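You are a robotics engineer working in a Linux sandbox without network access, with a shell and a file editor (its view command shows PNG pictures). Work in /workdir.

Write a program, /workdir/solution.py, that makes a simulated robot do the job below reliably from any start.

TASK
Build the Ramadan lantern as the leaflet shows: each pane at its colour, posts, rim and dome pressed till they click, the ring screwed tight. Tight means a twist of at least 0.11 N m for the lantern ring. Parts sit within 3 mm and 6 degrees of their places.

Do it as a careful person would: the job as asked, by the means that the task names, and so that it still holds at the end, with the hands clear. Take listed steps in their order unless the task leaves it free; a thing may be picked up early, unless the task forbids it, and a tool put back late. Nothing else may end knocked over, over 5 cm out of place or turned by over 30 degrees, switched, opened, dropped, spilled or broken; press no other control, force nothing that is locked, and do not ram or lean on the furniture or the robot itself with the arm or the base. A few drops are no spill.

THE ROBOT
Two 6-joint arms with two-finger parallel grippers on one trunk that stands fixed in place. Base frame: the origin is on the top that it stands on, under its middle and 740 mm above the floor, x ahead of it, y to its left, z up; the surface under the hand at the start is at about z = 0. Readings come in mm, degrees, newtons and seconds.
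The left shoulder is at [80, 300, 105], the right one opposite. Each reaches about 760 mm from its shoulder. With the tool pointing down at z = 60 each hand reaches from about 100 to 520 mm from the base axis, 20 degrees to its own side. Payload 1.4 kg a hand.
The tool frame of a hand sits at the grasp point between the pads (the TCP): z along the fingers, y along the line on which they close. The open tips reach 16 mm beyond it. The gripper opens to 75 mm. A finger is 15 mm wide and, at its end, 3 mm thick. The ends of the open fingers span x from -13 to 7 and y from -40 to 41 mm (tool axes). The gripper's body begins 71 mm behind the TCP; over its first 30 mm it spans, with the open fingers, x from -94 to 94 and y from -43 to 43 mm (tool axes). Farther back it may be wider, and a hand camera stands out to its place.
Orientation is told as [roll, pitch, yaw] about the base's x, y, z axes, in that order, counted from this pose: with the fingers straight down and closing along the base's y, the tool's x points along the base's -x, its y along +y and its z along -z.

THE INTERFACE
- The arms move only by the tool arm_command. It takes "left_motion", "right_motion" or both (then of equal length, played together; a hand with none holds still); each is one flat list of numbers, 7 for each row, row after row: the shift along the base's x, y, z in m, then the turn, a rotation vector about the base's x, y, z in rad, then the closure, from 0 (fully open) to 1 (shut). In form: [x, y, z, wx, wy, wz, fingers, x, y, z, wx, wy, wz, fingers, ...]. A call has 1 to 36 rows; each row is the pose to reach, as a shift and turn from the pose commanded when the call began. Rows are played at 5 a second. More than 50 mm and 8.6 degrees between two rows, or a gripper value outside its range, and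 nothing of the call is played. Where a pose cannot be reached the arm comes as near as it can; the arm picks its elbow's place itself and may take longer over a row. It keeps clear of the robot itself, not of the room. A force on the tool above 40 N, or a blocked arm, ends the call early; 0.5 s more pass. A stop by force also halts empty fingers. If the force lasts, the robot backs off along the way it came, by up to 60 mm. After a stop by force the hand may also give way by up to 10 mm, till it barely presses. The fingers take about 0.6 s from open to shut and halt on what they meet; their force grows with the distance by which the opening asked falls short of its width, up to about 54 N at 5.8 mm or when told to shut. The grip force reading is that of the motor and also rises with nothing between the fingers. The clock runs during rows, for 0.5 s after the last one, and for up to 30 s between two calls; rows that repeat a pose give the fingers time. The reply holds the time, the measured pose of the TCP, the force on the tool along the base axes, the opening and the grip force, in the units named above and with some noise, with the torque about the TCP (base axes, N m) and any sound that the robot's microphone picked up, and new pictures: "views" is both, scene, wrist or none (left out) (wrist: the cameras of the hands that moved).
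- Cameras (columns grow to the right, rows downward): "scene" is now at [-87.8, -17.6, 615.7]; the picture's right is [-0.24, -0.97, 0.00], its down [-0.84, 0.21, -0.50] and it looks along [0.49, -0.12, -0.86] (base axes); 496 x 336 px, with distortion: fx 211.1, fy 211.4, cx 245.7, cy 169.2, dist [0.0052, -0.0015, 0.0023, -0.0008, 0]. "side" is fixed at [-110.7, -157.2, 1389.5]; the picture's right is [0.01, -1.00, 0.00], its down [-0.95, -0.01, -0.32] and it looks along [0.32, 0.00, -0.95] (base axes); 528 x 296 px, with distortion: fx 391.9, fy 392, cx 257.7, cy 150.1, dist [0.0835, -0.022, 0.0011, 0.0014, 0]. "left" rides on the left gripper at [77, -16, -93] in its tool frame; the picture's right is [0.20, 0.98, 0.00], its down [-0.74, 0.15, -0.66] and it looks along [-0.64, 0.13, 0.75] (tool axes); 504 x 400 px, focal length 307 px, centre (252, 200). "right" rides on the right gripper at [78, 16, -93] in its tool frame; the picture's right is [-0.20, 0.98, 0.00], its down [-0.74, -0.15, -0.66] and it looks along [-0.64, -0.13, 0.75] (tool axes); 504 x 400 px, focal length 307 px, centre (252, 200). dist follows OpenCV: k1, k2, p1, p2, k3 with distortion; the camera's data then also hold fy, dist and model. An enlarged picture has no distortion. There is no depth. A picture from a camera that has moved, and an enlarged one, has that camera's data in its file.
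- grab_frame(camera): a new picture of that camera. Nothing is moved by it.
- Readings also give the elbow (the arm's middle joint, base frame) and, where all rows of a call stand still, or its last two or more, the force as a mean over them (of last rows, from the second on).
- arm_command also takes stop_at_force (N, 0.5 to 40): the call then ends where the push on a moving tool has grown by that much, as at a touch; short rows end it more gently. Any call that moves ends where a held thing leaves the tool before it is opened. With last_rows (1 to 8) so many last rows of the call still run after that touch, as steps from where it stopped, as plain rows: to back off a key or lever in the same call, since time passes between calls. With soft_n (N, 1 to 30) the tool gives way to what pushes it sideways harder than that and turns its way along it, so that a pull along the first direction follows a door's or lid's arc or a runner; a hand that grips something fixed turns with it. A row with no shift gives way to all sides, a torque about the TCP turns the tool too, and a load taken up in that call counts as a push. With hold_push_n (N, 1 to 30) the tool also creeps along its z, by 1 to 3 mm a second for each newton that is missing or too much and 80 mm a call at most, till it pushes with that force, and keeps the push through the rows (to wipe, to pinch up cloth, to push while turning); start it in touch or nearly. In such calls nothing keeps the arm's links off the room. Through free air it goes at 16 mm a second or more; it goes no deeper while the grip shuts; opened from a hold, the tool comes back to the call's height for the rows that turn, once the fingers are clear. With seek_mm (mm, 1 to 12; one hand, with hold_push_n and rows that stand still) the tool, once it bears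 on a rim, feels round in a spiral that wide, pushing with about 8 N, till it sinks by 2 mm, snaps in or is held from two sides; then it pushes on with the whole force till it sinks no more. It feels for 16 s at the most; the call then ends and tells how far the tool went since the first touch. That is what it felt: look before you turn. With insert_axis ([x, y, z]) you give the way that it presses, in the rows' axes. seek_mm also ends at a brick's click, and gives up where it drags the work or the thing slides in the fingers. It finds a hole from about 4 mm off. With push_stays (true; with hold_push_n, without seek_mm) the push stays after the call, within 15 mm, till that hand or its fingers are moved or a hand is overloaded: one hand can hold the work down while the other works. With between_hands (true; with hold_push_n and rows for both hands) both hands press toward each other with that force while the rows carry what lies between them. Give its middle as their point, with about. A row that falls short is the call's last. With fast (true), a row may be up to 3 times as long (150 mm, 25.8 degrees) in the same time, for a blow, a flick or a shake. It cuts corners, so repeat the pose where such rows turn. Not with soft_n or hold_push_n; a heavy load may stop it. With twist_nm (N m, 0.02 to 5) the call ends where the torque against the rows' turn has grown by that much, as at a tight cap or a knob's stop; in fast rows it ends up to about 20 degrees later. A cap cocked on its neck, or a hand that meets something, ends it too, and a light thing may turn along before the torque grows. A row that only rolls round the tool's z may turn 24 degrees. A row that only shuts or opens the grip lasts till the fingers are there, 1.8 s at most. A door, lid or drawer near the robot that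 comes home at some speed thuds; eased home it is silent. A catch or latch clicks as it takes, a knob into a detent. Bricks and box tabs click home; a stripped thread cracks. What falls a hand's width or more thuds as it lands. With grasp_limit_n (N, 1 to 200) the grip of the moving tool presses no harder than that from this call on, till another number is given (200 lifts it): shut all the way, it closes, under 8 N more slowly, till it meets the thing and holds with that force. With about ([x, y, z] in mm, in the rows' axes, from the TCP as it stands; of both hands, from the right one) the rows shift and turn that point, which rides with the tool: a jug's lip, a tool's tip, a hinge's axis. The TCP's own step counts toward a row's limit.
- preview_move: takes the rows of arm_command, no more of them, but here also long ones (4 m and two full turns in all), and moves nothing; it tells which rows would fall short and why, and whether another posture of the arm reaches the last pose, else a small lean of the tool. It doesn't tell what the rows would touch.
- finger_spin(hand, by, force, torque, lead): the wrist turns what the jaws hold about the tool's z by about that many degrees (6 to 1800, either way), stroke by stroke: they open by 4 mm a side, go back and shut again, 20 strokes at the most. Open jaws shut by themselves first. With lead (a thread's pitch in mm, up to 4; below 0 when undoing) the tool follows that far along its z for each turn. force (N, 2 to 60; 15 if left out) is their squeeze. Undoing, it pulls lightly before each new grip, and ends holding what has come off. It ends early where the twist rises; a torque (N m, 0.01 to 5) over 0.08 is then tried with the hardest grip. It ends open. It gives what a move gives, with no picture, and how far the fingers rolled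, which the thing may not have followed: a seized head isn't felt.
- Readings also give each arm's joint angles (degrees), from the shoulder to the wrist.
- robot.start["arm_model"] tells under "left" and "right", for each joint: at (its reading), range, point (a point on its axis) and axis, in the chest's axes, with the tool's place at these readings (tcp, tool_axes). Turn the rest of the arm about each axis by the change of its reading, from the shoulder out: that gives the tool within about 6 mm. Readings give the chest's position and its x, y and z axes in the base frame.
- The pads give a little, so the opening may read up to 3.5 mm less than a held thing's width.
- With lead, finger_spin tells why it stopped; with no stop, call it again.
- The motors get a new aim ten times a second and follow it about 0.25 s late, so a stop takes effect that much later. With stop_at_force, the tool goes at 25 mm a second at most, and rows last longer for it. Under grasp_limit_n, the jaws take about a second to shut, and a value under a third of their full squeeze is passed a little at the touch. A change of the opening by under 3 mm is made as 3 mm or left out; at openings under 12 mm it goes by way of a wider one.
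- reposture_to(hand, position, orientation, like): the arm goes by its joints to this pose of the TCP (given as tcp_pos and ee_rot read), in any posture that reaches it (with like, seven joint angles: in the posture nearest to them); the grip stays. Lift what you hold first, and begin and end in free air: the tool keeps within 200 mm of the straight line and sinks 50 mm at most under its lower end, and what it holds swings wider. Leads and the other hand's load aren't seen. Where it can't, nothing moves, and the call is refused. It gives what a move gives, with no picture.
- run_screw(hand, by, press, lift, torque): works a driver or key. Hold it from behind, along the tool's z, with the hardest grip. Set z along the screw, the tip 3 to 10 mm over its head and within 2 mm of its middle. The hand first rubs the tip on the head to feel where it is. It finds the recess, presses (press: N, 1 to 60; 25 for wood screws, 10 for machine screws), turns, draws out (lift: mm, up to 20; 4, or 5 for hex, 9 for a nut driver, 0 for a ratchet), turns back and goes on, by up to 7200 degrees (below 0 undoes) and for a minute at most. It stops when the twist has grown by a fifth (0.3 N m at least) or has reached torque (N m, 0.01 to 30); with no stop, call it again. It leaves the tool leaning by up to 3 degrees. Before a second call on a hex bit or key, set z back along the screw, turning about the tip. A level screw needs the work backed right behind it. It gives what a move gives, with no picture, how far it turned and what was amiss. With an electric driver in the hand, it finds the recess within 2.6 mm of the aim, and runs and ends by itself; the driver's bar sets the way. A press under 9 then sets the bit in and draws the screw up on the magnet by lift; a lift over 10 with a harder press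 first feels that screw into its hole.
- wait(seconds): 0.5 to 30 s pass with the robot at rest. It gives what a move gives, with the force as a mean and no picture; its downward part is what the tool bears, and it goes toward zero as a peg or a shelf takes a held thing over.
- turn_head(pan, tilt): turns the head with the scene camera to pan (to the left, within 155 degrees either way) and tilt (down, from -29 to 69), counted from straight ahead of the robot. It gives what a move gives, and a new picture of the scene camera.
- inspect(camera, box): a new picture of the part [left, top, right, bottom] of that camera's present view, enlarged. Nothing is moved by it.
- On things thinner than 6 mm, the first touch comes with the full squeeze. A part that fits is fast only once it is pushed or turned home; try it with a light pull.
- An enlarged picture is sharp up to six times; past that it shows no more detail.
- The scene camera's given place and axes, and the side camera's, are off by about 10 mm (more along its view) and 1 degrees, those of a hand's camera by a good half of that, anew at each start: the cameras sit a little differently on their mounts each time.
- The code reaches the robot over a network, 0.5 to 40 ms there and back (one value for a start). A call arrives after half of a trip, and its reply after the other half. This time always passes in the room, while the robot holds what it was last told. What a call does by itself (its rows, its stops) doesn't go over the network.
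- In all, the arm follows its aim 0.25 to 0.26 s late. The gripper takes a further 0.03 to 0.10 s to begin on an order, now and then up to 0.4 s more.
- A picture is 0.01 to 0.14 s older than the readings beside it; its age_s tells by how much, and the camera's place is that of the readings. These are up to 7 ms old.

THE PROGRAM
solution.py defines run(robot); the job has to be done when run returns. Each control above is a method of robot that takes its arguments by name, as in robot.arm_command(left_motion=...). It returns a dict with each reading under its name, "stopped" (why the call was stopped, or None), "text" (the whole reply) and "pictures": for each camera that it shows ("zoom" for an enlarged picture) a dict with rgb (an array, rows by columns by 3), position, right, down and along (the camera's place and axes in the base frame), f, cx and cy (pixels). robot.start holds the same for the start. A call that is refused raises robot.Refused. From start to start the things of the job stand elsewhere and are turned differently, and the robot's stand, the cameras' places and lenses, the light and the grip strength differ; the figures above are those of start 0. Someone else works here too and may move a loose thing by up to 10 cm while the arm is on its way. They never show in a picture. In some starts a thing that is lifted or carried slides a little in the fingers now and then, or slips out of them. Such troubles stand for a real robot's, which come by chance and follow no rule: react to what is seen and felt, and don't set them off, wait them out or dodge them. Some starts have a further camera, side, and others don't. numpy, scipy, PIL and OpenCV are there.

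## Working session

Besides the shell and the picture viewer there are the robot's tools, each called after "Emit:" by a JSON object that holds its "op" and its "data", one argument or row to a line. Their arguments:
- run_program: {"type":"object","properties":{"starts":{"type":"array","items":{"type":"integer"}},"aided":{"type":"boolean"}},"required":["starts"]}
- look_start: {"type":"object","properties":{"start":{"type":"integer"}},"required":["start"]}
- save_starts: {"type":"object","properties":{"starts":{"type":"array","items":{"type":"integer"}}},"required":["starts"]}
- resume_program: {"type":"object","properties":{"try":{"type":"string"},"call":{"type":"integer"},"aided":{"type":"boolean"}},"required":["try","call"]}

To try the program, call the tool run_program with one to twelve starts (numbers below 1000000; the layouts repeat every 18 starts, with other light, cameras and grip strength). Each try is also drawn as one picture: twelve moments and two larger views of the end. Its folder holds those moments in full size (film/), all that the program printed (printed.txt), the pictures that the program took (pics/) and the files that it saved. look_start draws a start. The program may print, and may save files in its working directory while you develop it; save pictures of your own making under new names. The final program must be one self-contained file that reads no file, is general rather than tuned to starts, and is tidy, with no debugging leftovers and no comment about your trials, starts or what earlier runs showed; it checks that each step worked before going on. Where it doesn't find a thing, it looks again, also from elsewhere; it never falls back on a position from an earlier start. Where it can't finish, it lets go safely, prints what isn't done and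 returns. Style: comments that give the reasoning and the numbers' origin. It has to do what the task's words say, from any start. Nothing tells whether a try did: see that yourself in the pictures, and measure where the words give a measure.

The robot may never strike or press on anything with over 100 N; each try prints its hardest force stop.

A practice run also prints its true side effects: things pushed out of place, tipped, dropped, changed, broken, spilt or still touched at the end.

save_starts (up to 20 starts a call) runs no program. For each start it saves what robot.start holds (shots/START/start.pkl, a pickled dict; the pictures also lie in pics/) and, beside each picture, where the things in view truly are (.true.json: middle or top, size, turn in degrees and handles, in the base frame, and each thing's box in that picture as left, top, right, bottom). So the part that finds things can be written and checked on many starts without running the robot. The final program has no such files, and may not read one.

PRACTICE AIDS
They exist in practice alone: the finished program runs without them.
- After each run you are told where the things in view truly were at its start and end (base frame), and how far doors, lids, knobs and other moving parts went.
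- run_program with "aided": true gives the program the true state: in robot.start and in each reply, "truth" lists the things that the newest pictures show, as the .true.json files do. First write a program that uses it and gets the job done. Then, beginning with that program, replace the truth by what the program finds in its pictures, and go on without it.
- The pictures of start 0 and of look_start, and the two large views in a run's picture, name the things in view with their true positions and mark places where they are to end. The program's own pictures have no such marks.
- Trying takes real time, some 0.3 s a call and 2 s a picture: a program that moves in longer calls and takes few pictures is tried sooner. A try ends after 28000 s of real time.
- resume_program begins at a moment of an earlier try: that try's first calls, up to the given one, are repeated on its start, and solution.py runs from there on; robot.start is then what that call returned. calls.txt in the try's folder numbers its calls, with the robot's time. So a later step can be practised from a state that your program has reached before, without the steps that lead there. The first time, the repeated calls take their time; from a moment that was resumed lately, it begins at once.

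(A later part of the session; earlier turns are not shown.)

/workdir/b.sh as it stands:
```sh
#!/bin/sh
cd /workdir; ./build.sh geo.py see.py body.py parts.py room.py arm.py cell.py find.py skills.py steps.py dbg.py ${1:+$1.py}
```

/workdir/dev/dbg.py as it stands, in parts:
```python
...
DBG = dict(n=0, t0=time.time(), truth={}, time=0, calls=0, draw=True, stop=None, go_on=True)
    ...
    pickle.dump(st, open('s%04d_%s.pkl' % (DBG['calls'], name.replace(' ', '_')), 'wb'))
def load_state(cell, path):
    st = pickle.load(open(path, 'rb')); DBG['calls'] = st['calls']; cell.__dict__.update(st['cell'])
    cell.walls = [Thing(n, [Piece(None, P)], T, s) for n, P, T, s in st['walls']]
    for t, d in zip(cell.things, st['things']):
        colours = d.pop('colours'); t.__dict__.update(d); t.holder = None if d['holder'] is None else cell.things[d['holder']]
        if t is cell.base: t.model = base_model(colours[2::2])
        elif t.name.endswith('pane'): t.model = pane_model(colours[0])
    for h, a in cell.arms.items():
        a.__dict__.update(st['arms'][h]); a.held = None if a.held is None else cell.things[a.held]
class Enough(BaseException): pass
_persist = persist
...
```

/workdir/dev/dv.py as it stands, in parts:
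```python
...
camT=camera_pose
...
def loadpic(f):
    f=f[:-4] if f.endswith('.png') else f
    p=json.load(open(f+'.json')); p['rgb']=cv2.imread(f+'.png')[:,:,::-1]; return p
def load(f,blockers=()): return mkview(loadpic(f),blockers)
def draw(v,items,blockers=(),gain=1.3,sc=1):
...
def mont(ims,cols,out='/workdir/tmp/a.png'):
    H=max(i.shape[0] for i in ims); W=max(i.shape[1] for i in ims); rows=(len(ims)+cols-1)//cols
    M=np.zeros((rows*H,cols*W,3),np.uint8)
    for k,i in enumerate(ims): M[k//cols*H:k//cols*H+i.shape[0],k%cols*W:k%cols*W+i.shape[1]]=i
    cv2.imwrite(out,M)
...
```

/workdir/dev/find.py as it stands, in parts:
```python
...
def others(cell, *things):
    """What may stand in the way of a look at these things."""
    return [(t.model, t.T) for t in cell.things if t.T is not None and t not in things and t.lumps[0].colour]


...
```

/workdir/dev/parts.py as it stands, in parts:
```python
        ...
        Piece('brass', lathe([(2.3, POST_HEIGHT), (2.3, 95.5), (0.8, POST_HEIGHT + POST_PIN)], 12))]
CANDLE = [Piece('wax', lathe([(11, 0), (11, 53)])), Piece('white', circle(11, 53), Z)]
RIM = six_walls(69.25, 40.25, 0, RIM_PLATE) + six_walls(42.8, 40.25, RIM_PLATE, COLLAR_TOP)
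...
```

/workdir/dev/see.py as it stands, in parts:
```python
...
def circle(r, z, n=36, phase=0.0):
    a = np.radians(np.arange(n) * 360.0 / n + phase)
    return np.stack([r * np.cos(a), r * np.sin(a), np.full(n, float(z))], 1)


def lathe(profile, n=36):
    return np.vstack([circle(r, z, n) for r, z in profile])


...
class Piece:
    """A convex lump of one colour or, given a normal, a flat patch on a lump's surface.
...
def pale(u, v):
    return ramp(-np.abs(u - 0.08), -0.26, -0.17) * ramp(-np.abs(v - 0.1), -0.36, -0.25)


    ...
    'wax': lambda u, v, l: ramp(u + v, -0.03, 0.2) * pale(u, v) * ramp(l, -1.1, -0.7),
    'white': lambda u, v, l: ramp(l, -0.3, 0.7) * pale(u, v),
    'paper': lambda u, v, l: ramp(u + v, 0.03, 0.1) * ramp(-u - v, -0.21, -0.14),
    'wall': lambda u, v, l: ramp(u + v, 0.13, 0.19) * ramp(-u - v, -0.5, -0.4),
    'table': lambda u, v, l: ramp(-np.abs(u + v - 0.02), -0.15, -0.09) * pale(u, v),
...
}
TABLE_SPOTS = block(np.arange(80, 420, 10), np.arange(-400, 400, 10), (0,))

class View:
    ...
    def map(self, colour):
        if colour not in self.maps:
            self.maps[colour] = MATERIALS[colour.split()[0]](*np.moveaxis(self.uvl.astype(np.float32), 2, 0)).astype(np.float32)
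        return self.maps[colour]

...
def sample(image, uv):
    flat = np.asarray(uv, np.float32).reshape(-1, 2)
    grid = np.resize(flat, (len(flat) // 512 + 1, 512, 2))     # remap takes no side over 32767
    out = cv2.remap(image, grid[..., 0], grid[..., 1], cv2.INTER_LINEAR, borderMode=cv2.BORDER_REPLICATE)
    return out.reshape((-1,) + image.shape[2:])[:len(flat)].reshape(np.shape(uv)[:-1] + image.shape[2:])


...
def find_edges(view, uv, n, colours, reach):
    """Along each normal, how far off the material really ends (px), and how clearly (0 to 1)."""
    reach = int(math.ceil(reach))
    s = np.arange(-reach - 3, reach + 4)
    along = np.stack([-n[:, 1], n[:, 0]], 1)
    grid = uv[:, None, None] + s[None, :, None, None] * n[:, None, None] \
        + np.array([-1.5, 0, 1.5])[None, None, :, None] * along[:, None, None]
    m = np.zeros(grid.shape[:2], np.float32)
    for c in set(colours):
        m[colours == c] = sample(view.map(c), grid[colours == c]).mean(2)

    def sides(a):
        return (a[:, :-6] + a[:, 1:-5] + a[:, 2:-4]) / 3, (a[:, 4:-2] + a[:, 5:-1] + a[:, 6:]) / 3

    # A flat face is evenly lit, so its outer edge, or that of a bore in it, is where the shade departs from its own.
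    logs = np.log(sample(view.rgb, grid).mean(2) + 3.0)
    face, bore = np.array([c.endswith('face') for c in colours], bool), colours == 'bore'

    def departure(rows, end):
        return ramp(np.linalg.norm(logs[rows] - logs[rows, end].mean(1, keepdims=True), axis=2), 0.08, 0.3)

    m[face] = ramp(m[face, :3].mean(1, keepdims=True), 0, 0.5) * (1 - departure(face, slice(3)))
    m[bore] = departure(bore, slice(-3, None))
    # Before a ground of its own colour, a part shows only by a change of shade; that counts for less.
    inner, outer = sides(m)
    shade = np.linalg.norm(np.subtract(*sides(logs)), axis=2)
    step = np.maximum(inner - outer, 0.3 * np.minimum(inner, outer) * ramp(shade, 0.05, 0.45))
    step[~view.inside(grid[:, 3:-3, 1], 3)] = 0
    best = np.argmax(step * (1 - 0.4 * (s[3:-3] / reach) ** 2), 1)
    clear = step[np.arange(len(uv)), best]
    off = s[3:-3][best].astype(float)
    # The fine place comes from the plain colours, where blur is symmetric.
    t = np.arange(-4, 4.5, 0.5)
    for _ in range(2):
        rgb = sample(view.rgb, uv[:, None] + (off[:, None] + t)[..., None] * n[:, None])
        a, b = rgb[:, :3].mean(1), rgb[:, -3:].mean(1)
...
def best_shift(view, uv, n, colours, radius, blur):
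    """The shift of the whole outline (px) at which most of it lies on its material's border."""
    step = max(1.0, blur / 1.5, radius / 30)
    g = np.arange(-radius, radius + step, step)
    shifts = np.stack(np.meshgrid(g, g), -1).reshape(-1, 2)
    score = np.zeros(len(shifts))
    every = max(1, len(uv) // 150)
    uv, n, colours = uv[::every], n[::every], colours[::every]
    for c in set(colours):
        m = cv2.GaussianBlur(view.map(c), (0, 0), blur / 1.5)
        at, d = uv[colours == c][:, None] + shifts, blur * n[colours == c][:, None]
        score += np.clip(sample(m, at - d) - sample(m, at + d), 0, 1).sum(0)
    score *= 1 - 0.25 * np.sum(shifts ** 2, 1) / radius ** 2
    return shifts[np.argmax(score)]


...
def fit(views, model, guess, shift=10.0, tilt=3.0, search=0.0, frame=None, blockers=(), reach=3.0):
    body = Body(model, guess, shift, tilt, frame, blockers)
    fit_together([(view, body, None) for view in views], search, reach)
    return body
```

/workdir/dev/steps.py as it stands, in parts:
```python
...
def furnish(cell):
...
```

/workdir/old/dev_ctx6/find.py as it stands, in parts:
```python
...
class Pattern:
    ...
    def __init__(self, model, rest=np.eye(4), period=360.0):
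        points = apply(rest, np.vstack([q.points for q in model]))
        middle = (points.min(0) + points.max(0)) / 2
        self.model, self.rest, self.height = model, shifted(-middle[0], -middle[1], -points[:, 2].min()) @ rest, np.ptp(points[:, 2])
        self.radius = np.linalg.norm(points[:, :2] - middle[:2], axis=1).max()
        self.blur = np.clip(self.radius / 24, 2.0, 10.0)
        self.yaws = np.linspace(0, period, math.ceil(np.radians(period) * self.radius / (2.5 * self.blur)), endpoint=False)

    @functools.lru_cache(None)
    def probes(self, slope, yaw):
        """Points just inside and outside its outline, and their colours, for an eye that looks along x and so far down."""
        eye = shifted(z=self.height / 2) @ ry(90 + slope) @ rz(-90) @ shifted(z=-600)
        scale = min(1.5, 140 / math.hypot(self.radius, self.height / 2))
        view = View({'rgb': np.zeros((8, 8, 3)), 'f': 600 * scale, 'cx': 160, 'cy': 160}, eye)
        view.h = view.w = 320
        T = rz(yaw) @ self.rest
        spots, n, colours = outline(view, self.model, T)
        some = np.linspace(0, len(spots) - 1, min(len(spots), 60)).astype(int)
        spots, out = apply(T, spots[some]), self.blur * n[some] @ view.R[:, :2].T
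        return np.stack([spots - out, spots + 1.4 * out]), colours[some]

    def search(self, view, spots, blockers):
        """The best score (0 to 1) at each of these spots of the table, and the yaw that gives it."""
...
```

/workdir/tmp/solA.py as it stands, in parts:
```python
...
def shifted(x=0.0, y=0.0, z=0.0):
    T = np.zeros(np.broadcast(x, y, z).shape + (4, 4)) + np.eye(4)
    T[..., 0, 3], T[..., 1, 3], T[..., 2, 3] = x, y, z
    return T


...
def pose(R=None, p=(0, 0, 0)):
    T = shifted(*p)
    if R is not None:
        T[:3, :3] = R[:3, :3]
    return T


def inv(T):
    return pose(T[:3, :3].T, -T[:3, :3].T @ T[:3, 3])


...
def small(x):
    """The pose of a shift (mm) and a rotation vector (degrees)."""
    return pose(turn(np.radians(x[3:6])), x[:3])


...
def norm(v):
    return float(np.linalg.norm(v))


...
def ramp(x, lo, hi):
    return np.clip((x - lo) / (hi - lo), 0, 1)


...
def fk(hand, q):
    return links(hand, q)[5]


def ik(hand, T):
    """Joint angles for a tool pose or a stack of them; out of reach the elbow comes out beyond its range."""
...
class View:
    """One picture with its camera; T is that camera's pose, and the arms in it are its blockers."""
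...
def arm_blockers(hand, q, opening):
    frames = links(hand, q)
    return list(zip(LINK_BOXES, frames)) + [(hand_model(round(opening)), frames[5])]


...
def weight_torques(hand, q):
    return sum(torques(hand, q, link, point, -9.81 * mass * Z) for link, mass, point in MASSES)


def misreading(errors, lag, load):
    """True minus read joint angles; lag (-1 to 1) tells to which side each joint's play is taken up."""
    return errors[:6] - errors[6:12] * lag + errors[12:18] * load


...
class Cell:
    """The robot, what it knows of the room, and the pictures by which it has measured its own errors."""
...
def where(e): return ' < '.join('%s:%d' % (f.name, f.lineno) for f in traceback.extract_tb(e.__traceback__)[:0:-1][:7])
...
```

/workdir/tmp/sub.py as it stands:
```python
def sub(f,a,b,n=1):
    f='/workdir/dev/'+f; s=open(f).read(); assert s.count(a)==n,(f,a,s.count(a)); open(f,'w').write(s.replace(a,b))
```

View /workdir/tmp/a.png

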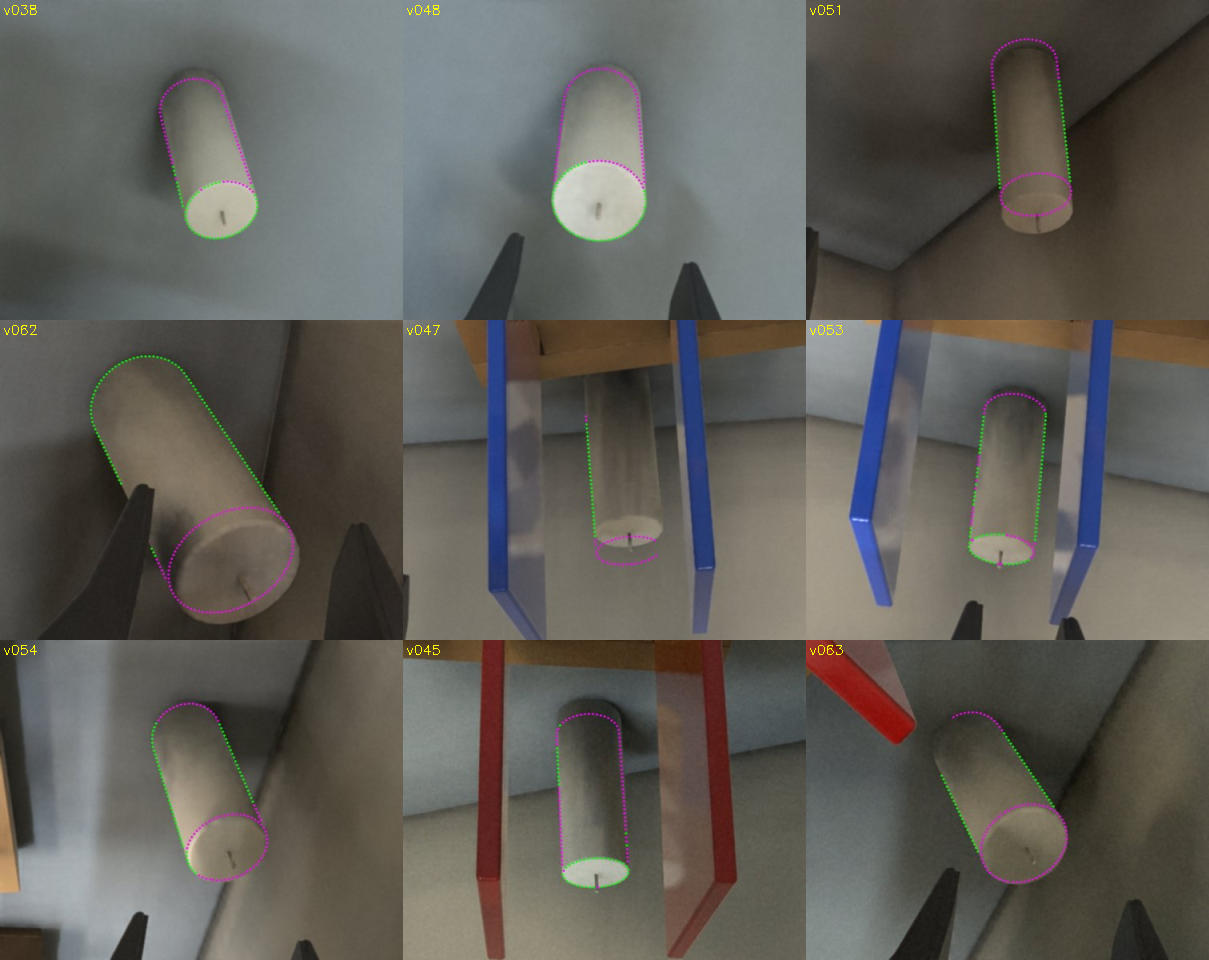

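```bash
cd /workdir; head -1 runs/039_start39/truth.txt | cut -c1-1500; ls runs/039_start39 | grep -v "^v\|^s0" ; ls runs/039_start39/pics | sed -n '1,12p'; ls runs/039_start39/pics | wc -l; cat runs/039_start39/pics/$(ls runs/039_start39/pics | grep json | sed -n 20p); df -h /workdir | tail -1; sed -n 1,6p runs/039_start39/calls.txt | cut -c1-200; cat dev/dv.py
```

```text
1 [('lantern base', [257.0, 16.0, 19.0], 168.0, [154.0, 133.0, 38.0]), ('lantern candle', [284.0, 441.0, 29.0], 124.0, [22.0, 22.0, 58.0]), ('red pane', [471.0, 497.0, 56.0], -11.0, [42.0, 4.0, 102.0]), ('green pane', [456.0, 419.0, 56.0], -11.0, [42.0, 4.0, 102.0]), ('blue pane', [441.0, 340.0, 56.0], -11.0, [42.0, 4.0, 102.0]), ('red pane', [464.0, 458.0, 56.0], -11.0, [42.0, 4.0, 102.0]), ('green pane', [448.0, 379.0, 56.0], -11.0, [42.0, 4.0, 102.0]), ('blue pane', [433.0, 301.0, 56.0], -11.0, [42.0, 4.0, 102.0]), ('lantern crown', [352.0, -250.0, 6.0], -19.0, [34.0, 34.0, 12.0]), ('lantern post', [453.0, 240.0, 54.0], -90.0, [11.0, 11.0, 98.0]), ('lantern post', [453.0, 200.0, 54.0], -90.0, [11.0, 11.0, 98.0]), ('lantern post', [453.0, 160.0, 54.0], -90.0, [11.0, 11.0, 98.0]), ('lantern post', [453.0, 120.0, 54.0], -90.0, [11.0, 11.0, 98.0]), ('lantern post', [453.0, 80.0, 54.0], -90.0, [11.0, 11.0, 98.0]), ('lantern post', [453.0, 40.0, 54.0], -90.0, [11.0, 11.0, 98.0]), ('lantern rim', [230.0, 259.0, 8.0], 95.0, [138.0, 120.0, 16.0])]
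calls.txt
film
film.png
log.txt
pics
printed.txt
prof.txt
solution.py
truth.txt
000_left.json
000_left.png
000_right.json
000_right.png
000_scene.json
000_scene.png
000_side.json
000_side.png
003_scene.json
003_scene.png
007_zoom.json
007_zoom.png
762
{"position": [6.9, 102.2, 232.2], "right": [0.1813, 0.9575, -0.2246], "down": [0.4406, 0.1251, 0.8889], "along": [0.8792, -0.2601, -0.3992], "f": 638.7, "cx": 252.0, "cy": 416.5, "age_s": 0.027}/dev/vda        252G  3.7G   78G   5% /
1 2.0 s arm_command
2 3.9 s arm_command
3 5.0 s turn_head
4 8.9 s arm_command
5 12.4 s arm_command
6 12.4 s inspect
# offline helpers
import json, pickle, glob, sys, os, time
for _f in ('geo','see','body','parts','room','arm','cell','find','skills','steps'): exec(compile(open(f'/workdir/dev/{_f}.py').read(),_f,'exec'))
np.set_printoptions(precision=2,suppress=True,linewidth=170)
camT=camera_pose
def mkview(p,blockers=(),T=None):
    v=View(p,camT(p) if T is None else T,blockers); v.raw=p['rgb']; return v
def loadpic(f):
    f=f[:-4] if f.endswith('.png') else f
    p=json.load(open(f+'.json')); p['rgb']=cv2.imread(f+'.png')[:,:,::-1]; return p
def load(f,blockers=()): return mkview(loadpic(f),blockers)
def draw(v,items,blockers=(),gain=1.3,sc=1):
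    im=np.clip(getattr(v,'raw',v.rgb)[:,:,::-1]*gain,0,255).astype(np.uint8).copy()
    if sc!=1: im=cv2.resize(im,None,fx=sc,fy=sc,interpolation=cv2.INTER_CUBIC)
    for model,T in items:
        X,n,c=outline(v,model,T,blockers)
        if not len(X): continue
        uv=v.project(apply(T,X)); off,cl=find_edges(v,uv,n,c,3); kk=v.f/max(60,np.median(v.depth(apply(T,X))))
        for p,o,k in zip(uv,off,cl):
            cv2.circle(im,tuple(np.round(((p+0.5)*sc-0.5)*8).astype(int)),6,(0,255,0) if k>0.17 and abs(o)<max(1.2,.4*kk) else (255,0,255),-1,cv2.LINE_AA,3)
    return im
def mont(ims,cols,out='/workdir/tmp/a.png'):
    H=max(i.shape[0] for i in ims); W=max(i.shape[1] for i in ims); rows=(len(ims)+cols-1)//cols
    M=np.zeros((rows*H,cols*W,3),np.uint8)
    for k,i in enumerate(ims): M[k//cols*H:k//cols*H+i.shape[0],k%cols*W:k%cols*W+i.shape[1]]=i
    cv2.imwrite(out,M)
def show(T): return np.r_[T[:3,3],Rot.from_matrix(T[:3,:3]).as_euler('xyz',degrees=True)]
def readT(r,h):
    a=r[h+'_ee_rot']; return shifted(*r[h+'_tcp_pos'])@rz(a[2])@ry(a[1])@rx(a[0])@DOWN
def unkeep(k):
    v=View(k,k['T'],[([Piece(c,p,rough=True) for c,p in m],T) for m,T in k['blockers']]); v.raw=k['rgb']; v.name=k['name']; return v
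def truthT(t): return shifted(t['centre'][0], t['centre'][1], t['foot_top_z'][0]) @ rz(t['yaw'])
```

```bash
cd /workdir; cat > tmp/rp.py <<'EOF'
# offline replay of old runs' pictures
exec(open('/workdir/dev/dv.py').read())
import re
def states(run): return sorted(glob.glob(f'/workdir/runs/{run}/s0*.pkl')+glob.glob(f'/workdir/runs/{run}/s1*.pkl'))
def state_before(run,call): return pickle.load(open([s for s in states(run) if int(os.path.basename(s)[1:5])<=call][-1],'rb'))
def view_at(run,call,name):
    p=loadpic(f'/workdir/runs/{run}/pics/{call:03d}_zoom'); st=state_before(run,call)
    if name=='scene': T=camT(p)@small(st['cell']['head_error']); bl=[]
    else:
        a=st['arms'][name]; q=ik(name,camT(p)@inv(a['mount'])); j=q+misreading(a['errors'],0,weight_torques(name,q))
        T=fk(name,j)@a['mount']@small(a['errors'][18:]); bl=arm_blockers(name,j,33)[-1:]
    v=View(p,T,bl); v.raw=p['rgb']; v.name=name; return v
def P6(s):
    x=np.array(s.split(),float); return pose(Rot.from_euler('xyz',x[3:],degrees=True).as_matrix(),x[:3])
def sees(run,what):
    for l in open(f'/workdir/runs/{run}/log.txt'):
        m=re.match(r'c(\d+) see (\w+) '+what+r' \[(.*?)\] \[.*?\] ([\d.]+) (\d+) #(\d+)@(\d+)',l)
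        if m: yield int(m[7]),m[2],P6(m[3]),float(m[4]),int(m[5])
RUNS=[os.path.basename(r) for r in sorted(glob.glob('/workdir/runs/039_start*'))]
EOF
cat > tmp/c1.py <<'EOF'
exec(open('/workdir/tmp/rp.py').read())
ims=[]
for run,call in (('039_start39',91),('039_start39',114),('039_start40',135),('039_start40',160),('039_start51',116),('039_start51',149)):
    v=view_at(run,call,'left')
    L=np.log(cv2.GaussianBlur(v.rgb,(0,0),0.8)+3)
    gx=cv2.Sobel(L,cv2.CV_32F,1,0,ksize=3)/8*4; gy=cv2.Sobel(L,cv2.CV_32F,0,1,ksize=3)/8*4
    g=np.sqrt((gx**2+gy**2).sum(2))
    ims.append(cv2.resize(cv2.applyColorMap(np.clip(g/0.3*255,0,255).astype(np.uint8),cv2.COLORMAP_JET),None,fx=.8,fy=.8))
mont(ims,3)
EOF
python3 tmp/c1.py
```

```text
Traceback (most recent call last):
  File "/workdir/tmp/c1.py", line 4, in <module>
    v=view_at(run,call,'left')
  File "<string>", line 7, in view_at
  File "<string>", line 10, in loadpic
FileNotFoundError: [Errno 2] No such file or directory: '/workdir/runs/039_start39/pics/091_zoom.json'
```

View /workdir/tmp/a.png

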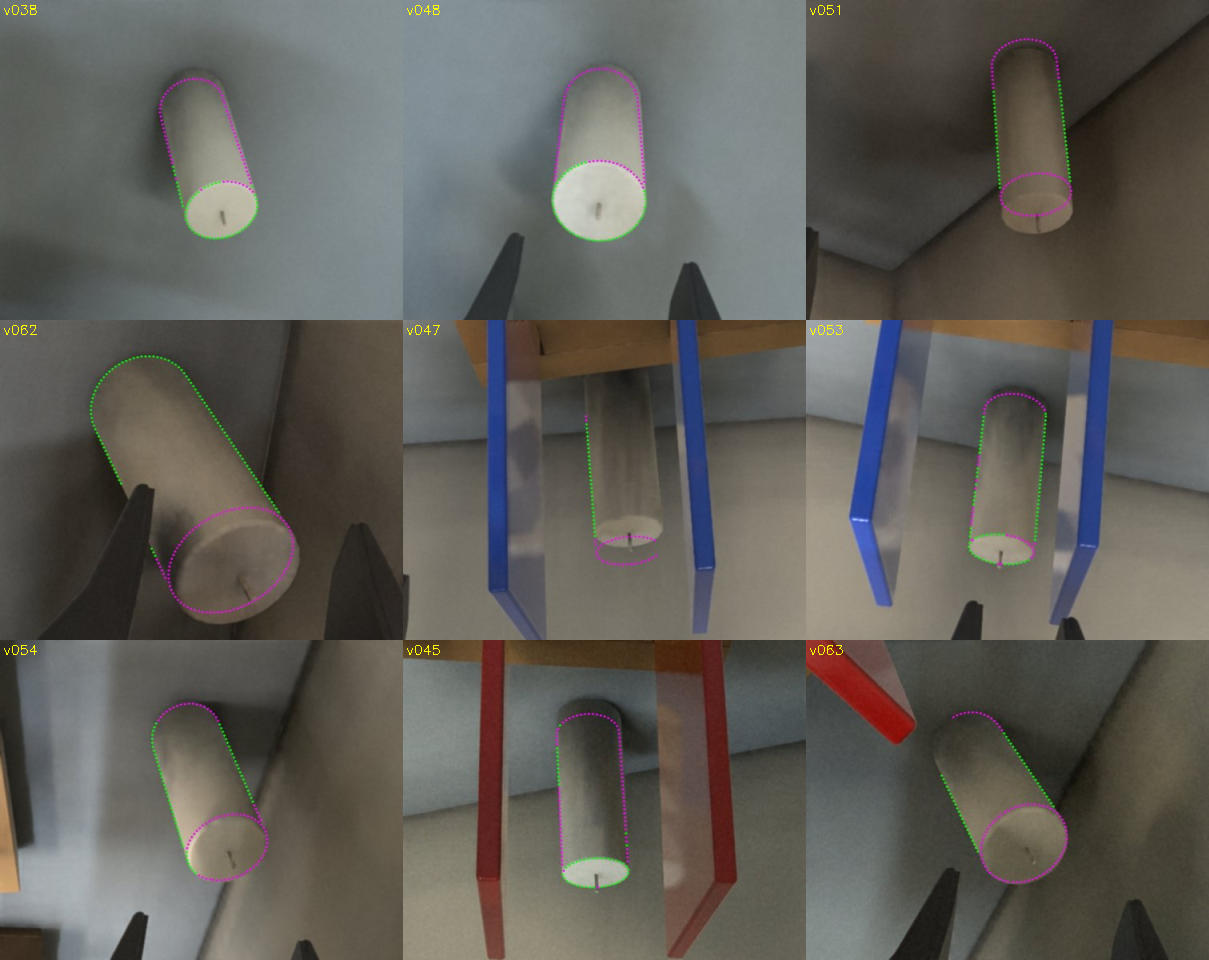

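```bash
cd /workdir; ls runs/039_start39/pics | grep png | sed -n '5,60p' | tr '\n' ' '; grep -n inspect runs/039_start39/calls.txt | cut -d: -f1 | head -55 | tr '\n' ' '
```

```text
003_scene.png 007_zoom.png 008_zoom.png 009_zoom.png 010_zoom.png 011_zoom.png 012_zoom.png 013_zoom.png 014_zoom.png 015_zoom.png 016_zoom.png 017_zoom.png 019_zoom.png 021_zoom.png 022_zoom.png 025_zoom.png 028_zoom.png 031_zoom.png 034_zoom.png 036_zoom.png 037_zoom.png 040_zoom.png 044_zoom.png 046_zoom.png 049_zoom.png 053_zoom.png 054_zoom.png 055_zoom.png 056_zoom.png 057_zoom.png 058_zoom.png 059_zoom.png 060_zoom.png 061_zoom.png 062_zoom.png 063_zoom.png 064_zoom.png 065_zoom.png 066_zoom.png 068_zoom.png 069_zoom.png 070_zoom.png 071_zoom.png 072_zoom.png 073_zoom.png 074_zoom.png 075_zoom.png 076_zoom.png 077_zoom.png 078_zoom.png 082_zoom.png 085_zoom.png 087_zoom.png 098_zoom.png 099_zoom.png 100_zoom.png 6 7 8 9 10 11 12 13 14 15 16 17 19 20 22 24 26 28 30 31 33 36 38 40 43 44 45 46 47 48 49 50 51 52 53 54 55 56 57 58 59 60 61 62 63 64 65 66 67 70 72 74 83 84 85 
```

```bash
cd /workdir; python3 - <<'EOF'
s=open('tmp/rp.py').read()
s=s.replace("def view_at(run,call,name):\n    p=loadpic(f'/workdir/runs/{run}/pics/{call:03d}_zoom');","""@functools.lru_cache(None)
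def picmap(run):
    calls=[int(l.split()[0]) for l in open(f'/workdir/runs/{run}/calls.txt') if l.split()[3:4]==['inspect']]
    fs=sorted(glob.glob(f'/workdir/runs/{run}/pics/*_zoom.png'),key=lambda f:int(os.path.basename(f).split('_')[0]))
    return dict(zip(calls,fs))
def view_at(run,call,name):
    p=loadpic(picmap(run)[call]);""")
open('tmp/rp.py','w').write(s)
EOF
python3 tmp/c1.py
```

```text
(no output)
```

View /workdir/tmp/a.png

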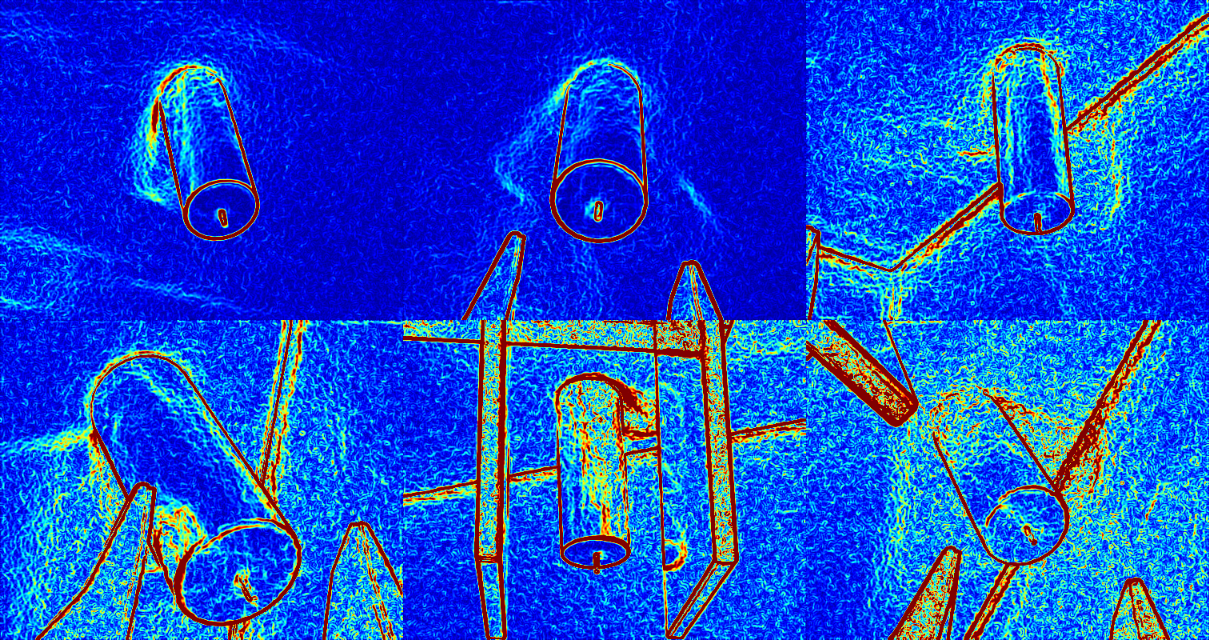

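```bash
cd /workdir; cp -r dev dev_039; python3 - <<'EOF'
import sys; sys.path.insert(0,'tmp')
from sub import sub
sub('see.py',"""    for c in set(colours):
        m[colours == c] = sample(view.map(c), grid[colours == c]).mean(2)
""","""    for c in set(colours):
        m[colours == c] = sample(view.map('pale' if c == 'wax' else c), grid[colours == c]).mean(2)
""")
sub('see.py',"""    # Before a ground of its own colour, a part shows only by a change of shade; that counts for less.
    inner, outer = sides(m)
    shade = np.linalg.norm(np.subtract(*sides(logs)), axis=2)
    step = np.maximum(inner - outer, 0.3 * np.minimum(inner, outer) * ramp(shade, 0.05, 0.45))
""","""    # Before a ground of its own colour, a part shows only by a change of shade. That counts for less on
    # shiny parts, but it is all there is to tell wax from the table and the walls.
    inner, outer = sides(m)
    shade = np.linalg.norm(np.subtract(*sides(logs)), axis=2)
    step = np.maximum(inner - outer, np.where(colours == 'wax', 1, 0.3)[:, None] * np.minimum(inner, outer) * ramp(shade, 0.05, 0.45))
""")
sub('see.py',"""    'white': lambda u, v, l: ramp(l, -0.3, 0.7) * pale(u, v),
""","""    'white': lambda u, v, l: ramp(l, -0.3, 0.7) * pale(u, v),
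    'pale': lambda u, v, l: pale(u, v),
""")
EOF
cat > tmp/c2.py <<'EOF'
exec(open('/workdir/tmp/rp.py').read())
V=[(run,c,T,view_at(run,c,cam)) for run in RUNS for c,cam,T,sh,n in list(x for x in sees(run,'candle') if x[1]=='left')[:3]]
for H in (53,54,55,56,57):
    M=[Piece('wax', lathe([(11, 0), (11, H)])), Piece('wax', circle(11, H), Z)]
    out=[]
    for run,c,T,v in V:
        b=fit([v],M,T,10,(2,2,.1),0,pose(p=T[:3,3]),reach=4); b=fit([v],M,b.T,10,(2,2,.1),0,pose(p=T[:3,3]),reach=2); out.append((b.share,b.T[2,3]))
    out=np.array(out); print(H,out[:,0].mean().round(3),np.median(out[:,1]).round(1),(out[:,0]*100).astype(int))
EOF
python3 tmp/c2.py
```

```text
53 0.818 4.3 [87 88 91 90 88 96 93 92 92 93 92 94 80 51 79 67 74 73 71 70 53 77]
54 0.826 3.8 [86 88 93 90 88 95 94 93 93 93 92 94 89 48 80 73 73 67 70 75 55 78]
55 0.858 2.4 [86 87 93 91 87 96 94 94 92 94 97 94 90 50 79 87 84 85 71 79 62 83]
56 0.87 1.6 [89 88 91 90 89 95 96 94 93 94 97 94 93 47 82 89 83 84 79 82 66 89]
57 0.878 0.6 [87 89 92 90 86 96 96 95 93 94 97 93 93 47 83 90 84 87 84 79 74 91]
```

```bash
cd /workdir; sed -i 's/for H in (53,54,55,56,57)/for H in (57,58,59,60)/' tmp/c2.py; cat >> tmp/c2.py <<'EOF'
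M=[Piece('wax', lathe([(11, 0), (11, 58)])), Piece('wax', circle(11, 58), Z)]; ims=[]
for run,c,T,v in [V[k] for k in (0,6,12,13,16,18,19,20)]:
    b=fit([v],M,T,10,(2,2,.1),0,pose(p=T[:3,3]),reach=4); b=fit([v],M,b.T,10,(2,2,.1),0,pose(p=T[:3,3]),reach=2); ims.append(cv2.resize(draw(v,[(M,b.T)]),None,fx=.6,fy=.6,interpolation=cv2.INTER_AREA))
mont(ims,4)
EOF
python3 tmp/c2.py
```

```text
57 0.878 0.6 [87 89 92 90 86 96 96 95 93 94 97 93 93 47 83 90 84 87 84 79 74 91]
58 0.877 -0.7 [85 89 93 90 86 96 94 95 93 94 97 93 93 49 81 87 85 86 86 83 71 91]
59 0.875 -1.9 [88 89 93 90 88 97 94 96 93 96 96 95 93 48 80 86 77 84 83 83 75 90]
60 0.842 -1.6 [87 89 92 90 87 66 94 96 94 96 96 96 92 45 60 82 77 74 80 84 72 91]
```

View /workdir/tmp/a.png

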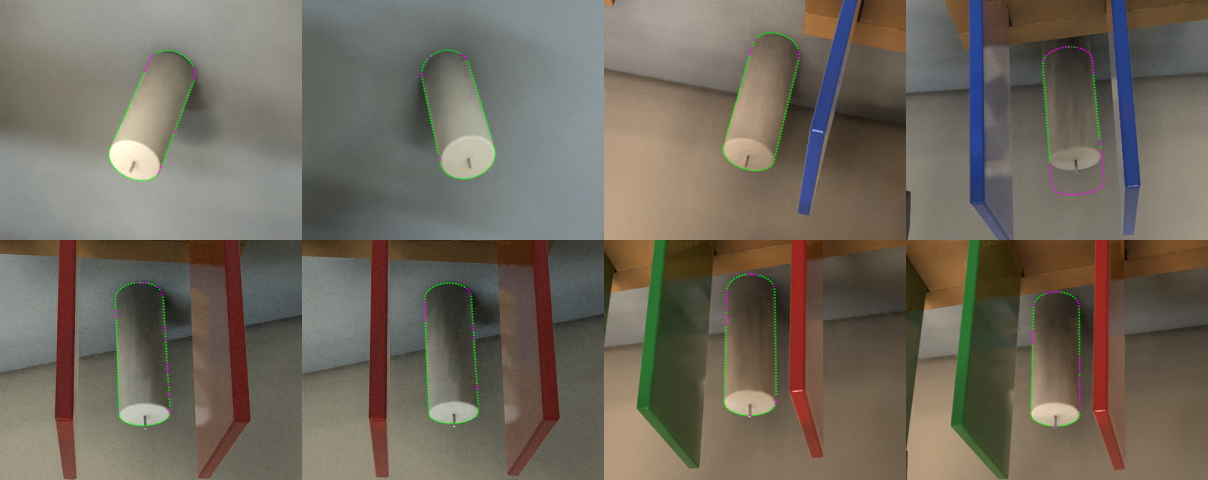

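```bash
cd /workdir; python3 - <<'EOF'
import sys; sys.path.insert(0,'tmp')
from sub import sub
sub('see.py',"view.map('pale' if c == 'wax' else c)","view.map('pale' if c in WAXY else c)")
sub('see.py',"np.where(colours == 'wax', 1, 0.3)[:, None]","np.where(np.isin(colours, WAXY), 1, 0.3)[:, None]")
sub('see.py',"TABLE_SPOTS =","WAXY = ['wax', 'white']\nTABLE_SPOTS =")
sub('see.py',"""        score += np.clip(sample(m, at - d) - sample(m, at + d), 0, 1).sum(0)
""","""        contrast = np.clip(sample(m, at - d) - sample(m, at + d), 0, 1)
        if c in WAXY:
            logs = cv2.GaussianBlur(np.log(view.rgb + 3.0), (0, 0), blur / 3)
            shade = np.linalg.norm(sample(logs, at - d / 2) - sample(logs, at + d / 2), axis=2)
            contrast = 0.3 * contrast + ramp(shade, 0.03, 0.2) * sample(view.map('pale'), at - d)
        score += contrast.sum(0)
""")
sub('parts.py',"CANDLE = [Piece('wax', lathe([(11, 0), (11, 53)])), Piece('white', circle(11, 53), Z)]","CANDLE = [Piece('wax', lathe([(11, 0), (11, 58)])), Piece('white', circle(11, 58), Z)]")
EOF
ls shots | head -3; cat >> tmp/rp.py <<'EOF'
_d=open('/workdir/dev/dbg.py').read(); DBG={}
exec(_d[_d.index('def load_state'):_d.index('class Enough')])
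def note(*a,**k): pass
class Dummy:
    start=pickle.load(open('/workdir/shots/0/start.pkl','rb')); Refused=KeyError
def cell_at(run,call):
    cell=Cell(Dummy()); furnish(cell); load_state(cell,[s for s in states(run) if int(os.path.basename(s)[1:5])<=call][-1]); return cell
def part_named(cell,name): return [t for t in cell.things if name in t.name][0]
EOF
cat > tmp/c2.py <<'EOF'
exec(open('/workdir/tmp/rp.py').read())
rng=np.random.default_rng(0)
for run in RUNS:
    out=[]
    for c,cam,T,sh,n in list(x for x in sees(run,'candle') if x[3]>.3)[:9]:
        v=view_at(run,c,cam); cell=cell_at(run,c); can=part_named(cell,'candle'); bl=others(cell,can) if c>62 else []
        R=[]
        for k in range(4):
            g=shifted(*(T[:2,3]+rng.uniform(-9,9,2)*(k>0)))
            b=fit([v],CANDLE,g,(10,10,2),(.7,.7,.1),20,pose(p=g[:3,3]),bl); R.append(np.r_[b.T[:3,3],b.share])
        R=np.array(R); out.append('%s%.0f/%.1f'%(cam[0],100*R[:,3].min(),np.ptp(R[:,:3],axis=0).max()))
    print(run,*out)
EOF
python3 tmp/c2.py
```

```text
0
1
10
039_start36 s90/0.5 s90/0.0 s92/0.4 l92/0.0 l92/0.0 l94/0.0
039_start37 s69/0.3 s66/0.2 s68/0.2 l95/0.0 l92/0.0 l97/0.0 l95/0.2 l97/0.3 l99/0.0
039_start39 s95/0.4 s89/0.3 s91/0.2 l95/0.0 l95/0.0 s94/0.2 s92/0.5 l95/0.1 l96/0.0
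039_start40 s84/0.4 s78/0.1 l88/0.0 l96/0.1 s75/0.3 s87/0.4 l90/0.0 l98/0.0 l94/0.0
039_start41 s89/0.1 s89/0.1 s89/0.2 s89/0.1 s89/0.2 s89/0.2
039_start42 s89/0.2 s86/0.2 s91/0.2 s88/0.3 s91/0.2 s89/0.4
039_start43 s77/0.4 s75/0.3 s79/0.7 l97/0.0 r79/0.0 r82/0.0
039_start45 s89/0.5 s86/0.1
039_start46 s55/0.5 s87/0.4 s100/0.4 l93/0.6 l96/0.6 l90/2.4 l79/0.0 l89/0.0 s75/0.2
039_start49 s73/0.4 s75/0.3 r87/0.1 r78/0.0 r80/0.0 r91/0.0 s93/0.1 r85/0.0 r93/0.0
039_start51 s72/0.4 s96/0.5 l81/0.1 l83/0.1 s91/0.4 l84/0.1 l82/0.1 s98/0.4 s96/0.1
039_start53 s73/0.3 s76/0.4 s69/0.5 l85/0.2 l79/0.5 l95/1.9 l94/0.0 l98/0.0 l94/0.0
```

```bash
cd /workdir; for s in 37 40 46 36 43 53; do echo "== $s"; grep -v "^c[0-9]*    #" runs/039_start$s/log.txt | awk '/set_part rim 0/{f=1} /set_part dome 0/{f=0} f' | grep -E "grasp rim|closed|peck|press|rub|TEXT|LEFT" | cut -c1-140 | head -11; done
```

```text
== 37
c735 grasp rim 39.74 right [1.1 -36 24.9 180 20 180.] [-74.6 -8.4 135 33.5 4.2 13.6] 
c737 grasp rim 38.96 right [1.1 -36 24.9 180 20 180.] [-74.7 -8.3 135.1 33.2 4 13.8] 
c743 closed 2.10 60.00 
c757 peck [0 0.] 4.53 [0.2 -0 -4.6 -0 -0.2 -0.] [1.3 1.7 0.1] 
c758 press 10 False [0.14 0.53 1.83 0.11 -0.78 -0.02] [2 1.3 9.4] 2.10 
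c759 press 17 False [0.19 1.34 1.18 0.29 -1.31 -0.06] [1.2 1.2 17.6] 2.10 
c760 press 24 False [-2.1 2.2 -0.6 0.4 -1.3 -0.] [0.7 0.8 23.2] 2.10 
c761 press 31 False [-1.9 2.8 -3.8 0.5 -1.6 0.] [1.7 1 26.8] 2.10 
c773 peck [0 0.] 3.32 [-0.1 0.6 -4.4 0 0.2 0.1] [0.9 0.3 -0.3] 
c774 press 10 False [0.1 1.7 2.1 0.1 -0.3 -0.1] [1.7 2.1 11.1] 2.10 
c775 press 17 False [-0.2 2.3 1.3 0.1 -0.7 -0.1] [1.4 1 17.8] 2.10 
== 40
c878 grasp rim 37.45 left [1.1 -36 24.9 180 20 180.] [-35 -9.5 136.4 33.5 1.8 5.] 
c879   TEXT ['stops so far: 2'] 
c880 grasp rim 34.84 left [1.1 -36 24.9 180 20 180.] [-36 -9.8 137.3 32.8 2.2 5.9] 
c881   TEXT ['stops so far: 2'] 
c882   TEXT ['stops so far: 2'] 
c884   TEXT ['stops so far: 2'] 
c886   TEXT ['stops so far: 2'] 
c887   TEXT ['stops so far: 2'] 
c887 closed 2.30 56.10 
c888   TEXT ['stops so far: 2'] 
c889   TEXT ['stops so far: 2'] 
== 46
c704 grasp rim 37.37 left [1.1 36 24.9 180 20 180.] [-30 -4.3 132.1 32.3 0.5 1.4] 
c705   TEXT ['hardest press of base, trunk or arm so far: 37 N', 'stops so far: 1'] 
c706 grasp rim 34.96 left [1.1 36 24.9 180 20 180.] [-29.9 -4.6 132.7 32.9 0.5 1.6] 
c707   TEXT ['hardest press of base, trunk or arm so far: 37 N', 'stops so far: 1'] 
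c709   TEXT ['hardest press of base, trunk or arm so far: 37 N', 'stops so far: 1'] 
c711   TEXT ['hardest press of base, trunk or arm so far: 37 N', 'stops so far: 1'] 
c712   TEXT ['hardest press of base, trunk or arm so far: 37 N', 'stops so far: 1'] 
c713   TEXT ['hardest press of base, trunk or arm so far: 37 N', 'stops so far: 1'] 
c713 closed 2.20 50.00 
c714   TEXT ['hardest press of base, trunk or arm so far: 37 N', 'stops so far: 1'] 
c715   TEXT ['hardest press of base, trunk or arm so far: 37 N', 'stops so far: 1'] 
== 36
c946 grasp rim 41.39 right [1.1 -36 24.9 180 20 180.] [-76.2 -2.4 129.1 33.2 3.7 15.2] 
c948 grasp rim 40.88 right [1.1 -36 24.9 180 20 180.] [-76.3 -2 128.9 33.6 3.3 15.2] 
c954 closed 2.30 53.90 
c967 peck [0 0.] 0.18 [0.22 0.39 -0.18 -0.19 -0.22 -0.09] [0.4 1.6 2.] 
c968 rub 1.60 -0.13 [-0.35 1.34 0.45 0.15 -0.58 0.12] [0.4 1.7 1.8] 
c969 rub 3.20 0.32 [0.65 -0.07 -0.66 -0.29 -0.12 -0.12] [0.8 1.2 1.4] 
c982 peck [0 0.] -2.56 [0.82 0.89 1.23 -0.02 -0.85 0.23] [0.3 0.8 5.1] 
c983 rub 1.60 -1.62 [1.9 0.5 2.9 -0 -1.1 0.2] [1.8 0.9 2.2] 
c984 rub 3.20 2.67 [-0.2 1.6 -4.1 0.1 -0.1 0.] [2.2 0.5 0.3] 
c985 press 10 False [-1.6 2.2 1.9 -0.1 -0.1 0.] [0.6 1.8 12.5] 2.10 
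c986   TEXT ['heard: snap'] 
== 43
c627 grasp rim 37.04 left [1.1 36 24.9 180 20 180.] [-34.6 11.5 115.1 34 4.6 12.7] 
c628   TEXT ['stops so far: 1'] 
c629 grasp rim 33.30 left [1.1 36 24.9 180 20 180.] [-34.7 11.5 115.9 33.9 4.3 12.7] 
c630   TEXT ['stops so far: 1'] 
c632   TEXT ['stops so far: 1'] 
c634   TEXT ['stops so far: 1'] 
c635   TEXT ['stops so far: 1'] 
c636   TEXT ['stops so far: 1'] 
c636 closed 2.20 58.20 
c637   TEXT ['stops so far: 1'] 
c638   TEXT ['stops so far: 1'] 
== 53
c768 grasp rim 39.99 right [1.1 -36 24.9 180 20 180.] [-76.6 -1.3 128.5 32.8 4.8 15.6] 
c769   TEXT ['stops so far: 1'] 
c770 grasp rim 39.17 right [1.1 -36 24.9 180 20 180.] [-76.6 -1.2 128.5 33.3 4.4 15.6] 
c771   TEXT ['stops so far: 1'] 
c773   TEXT ['stops so far: 1'] 
c775   TEXT ['stops so far: 1'] 
c776   TEXT ['stops so far: 1'] 
c776 closed 2.20 50.10 
c777   TEXT ['stops so far: 1'] 
c778   TEXT ['stops so far: 1'] 
c779   TEXT ['stops so far: 1'] 
```

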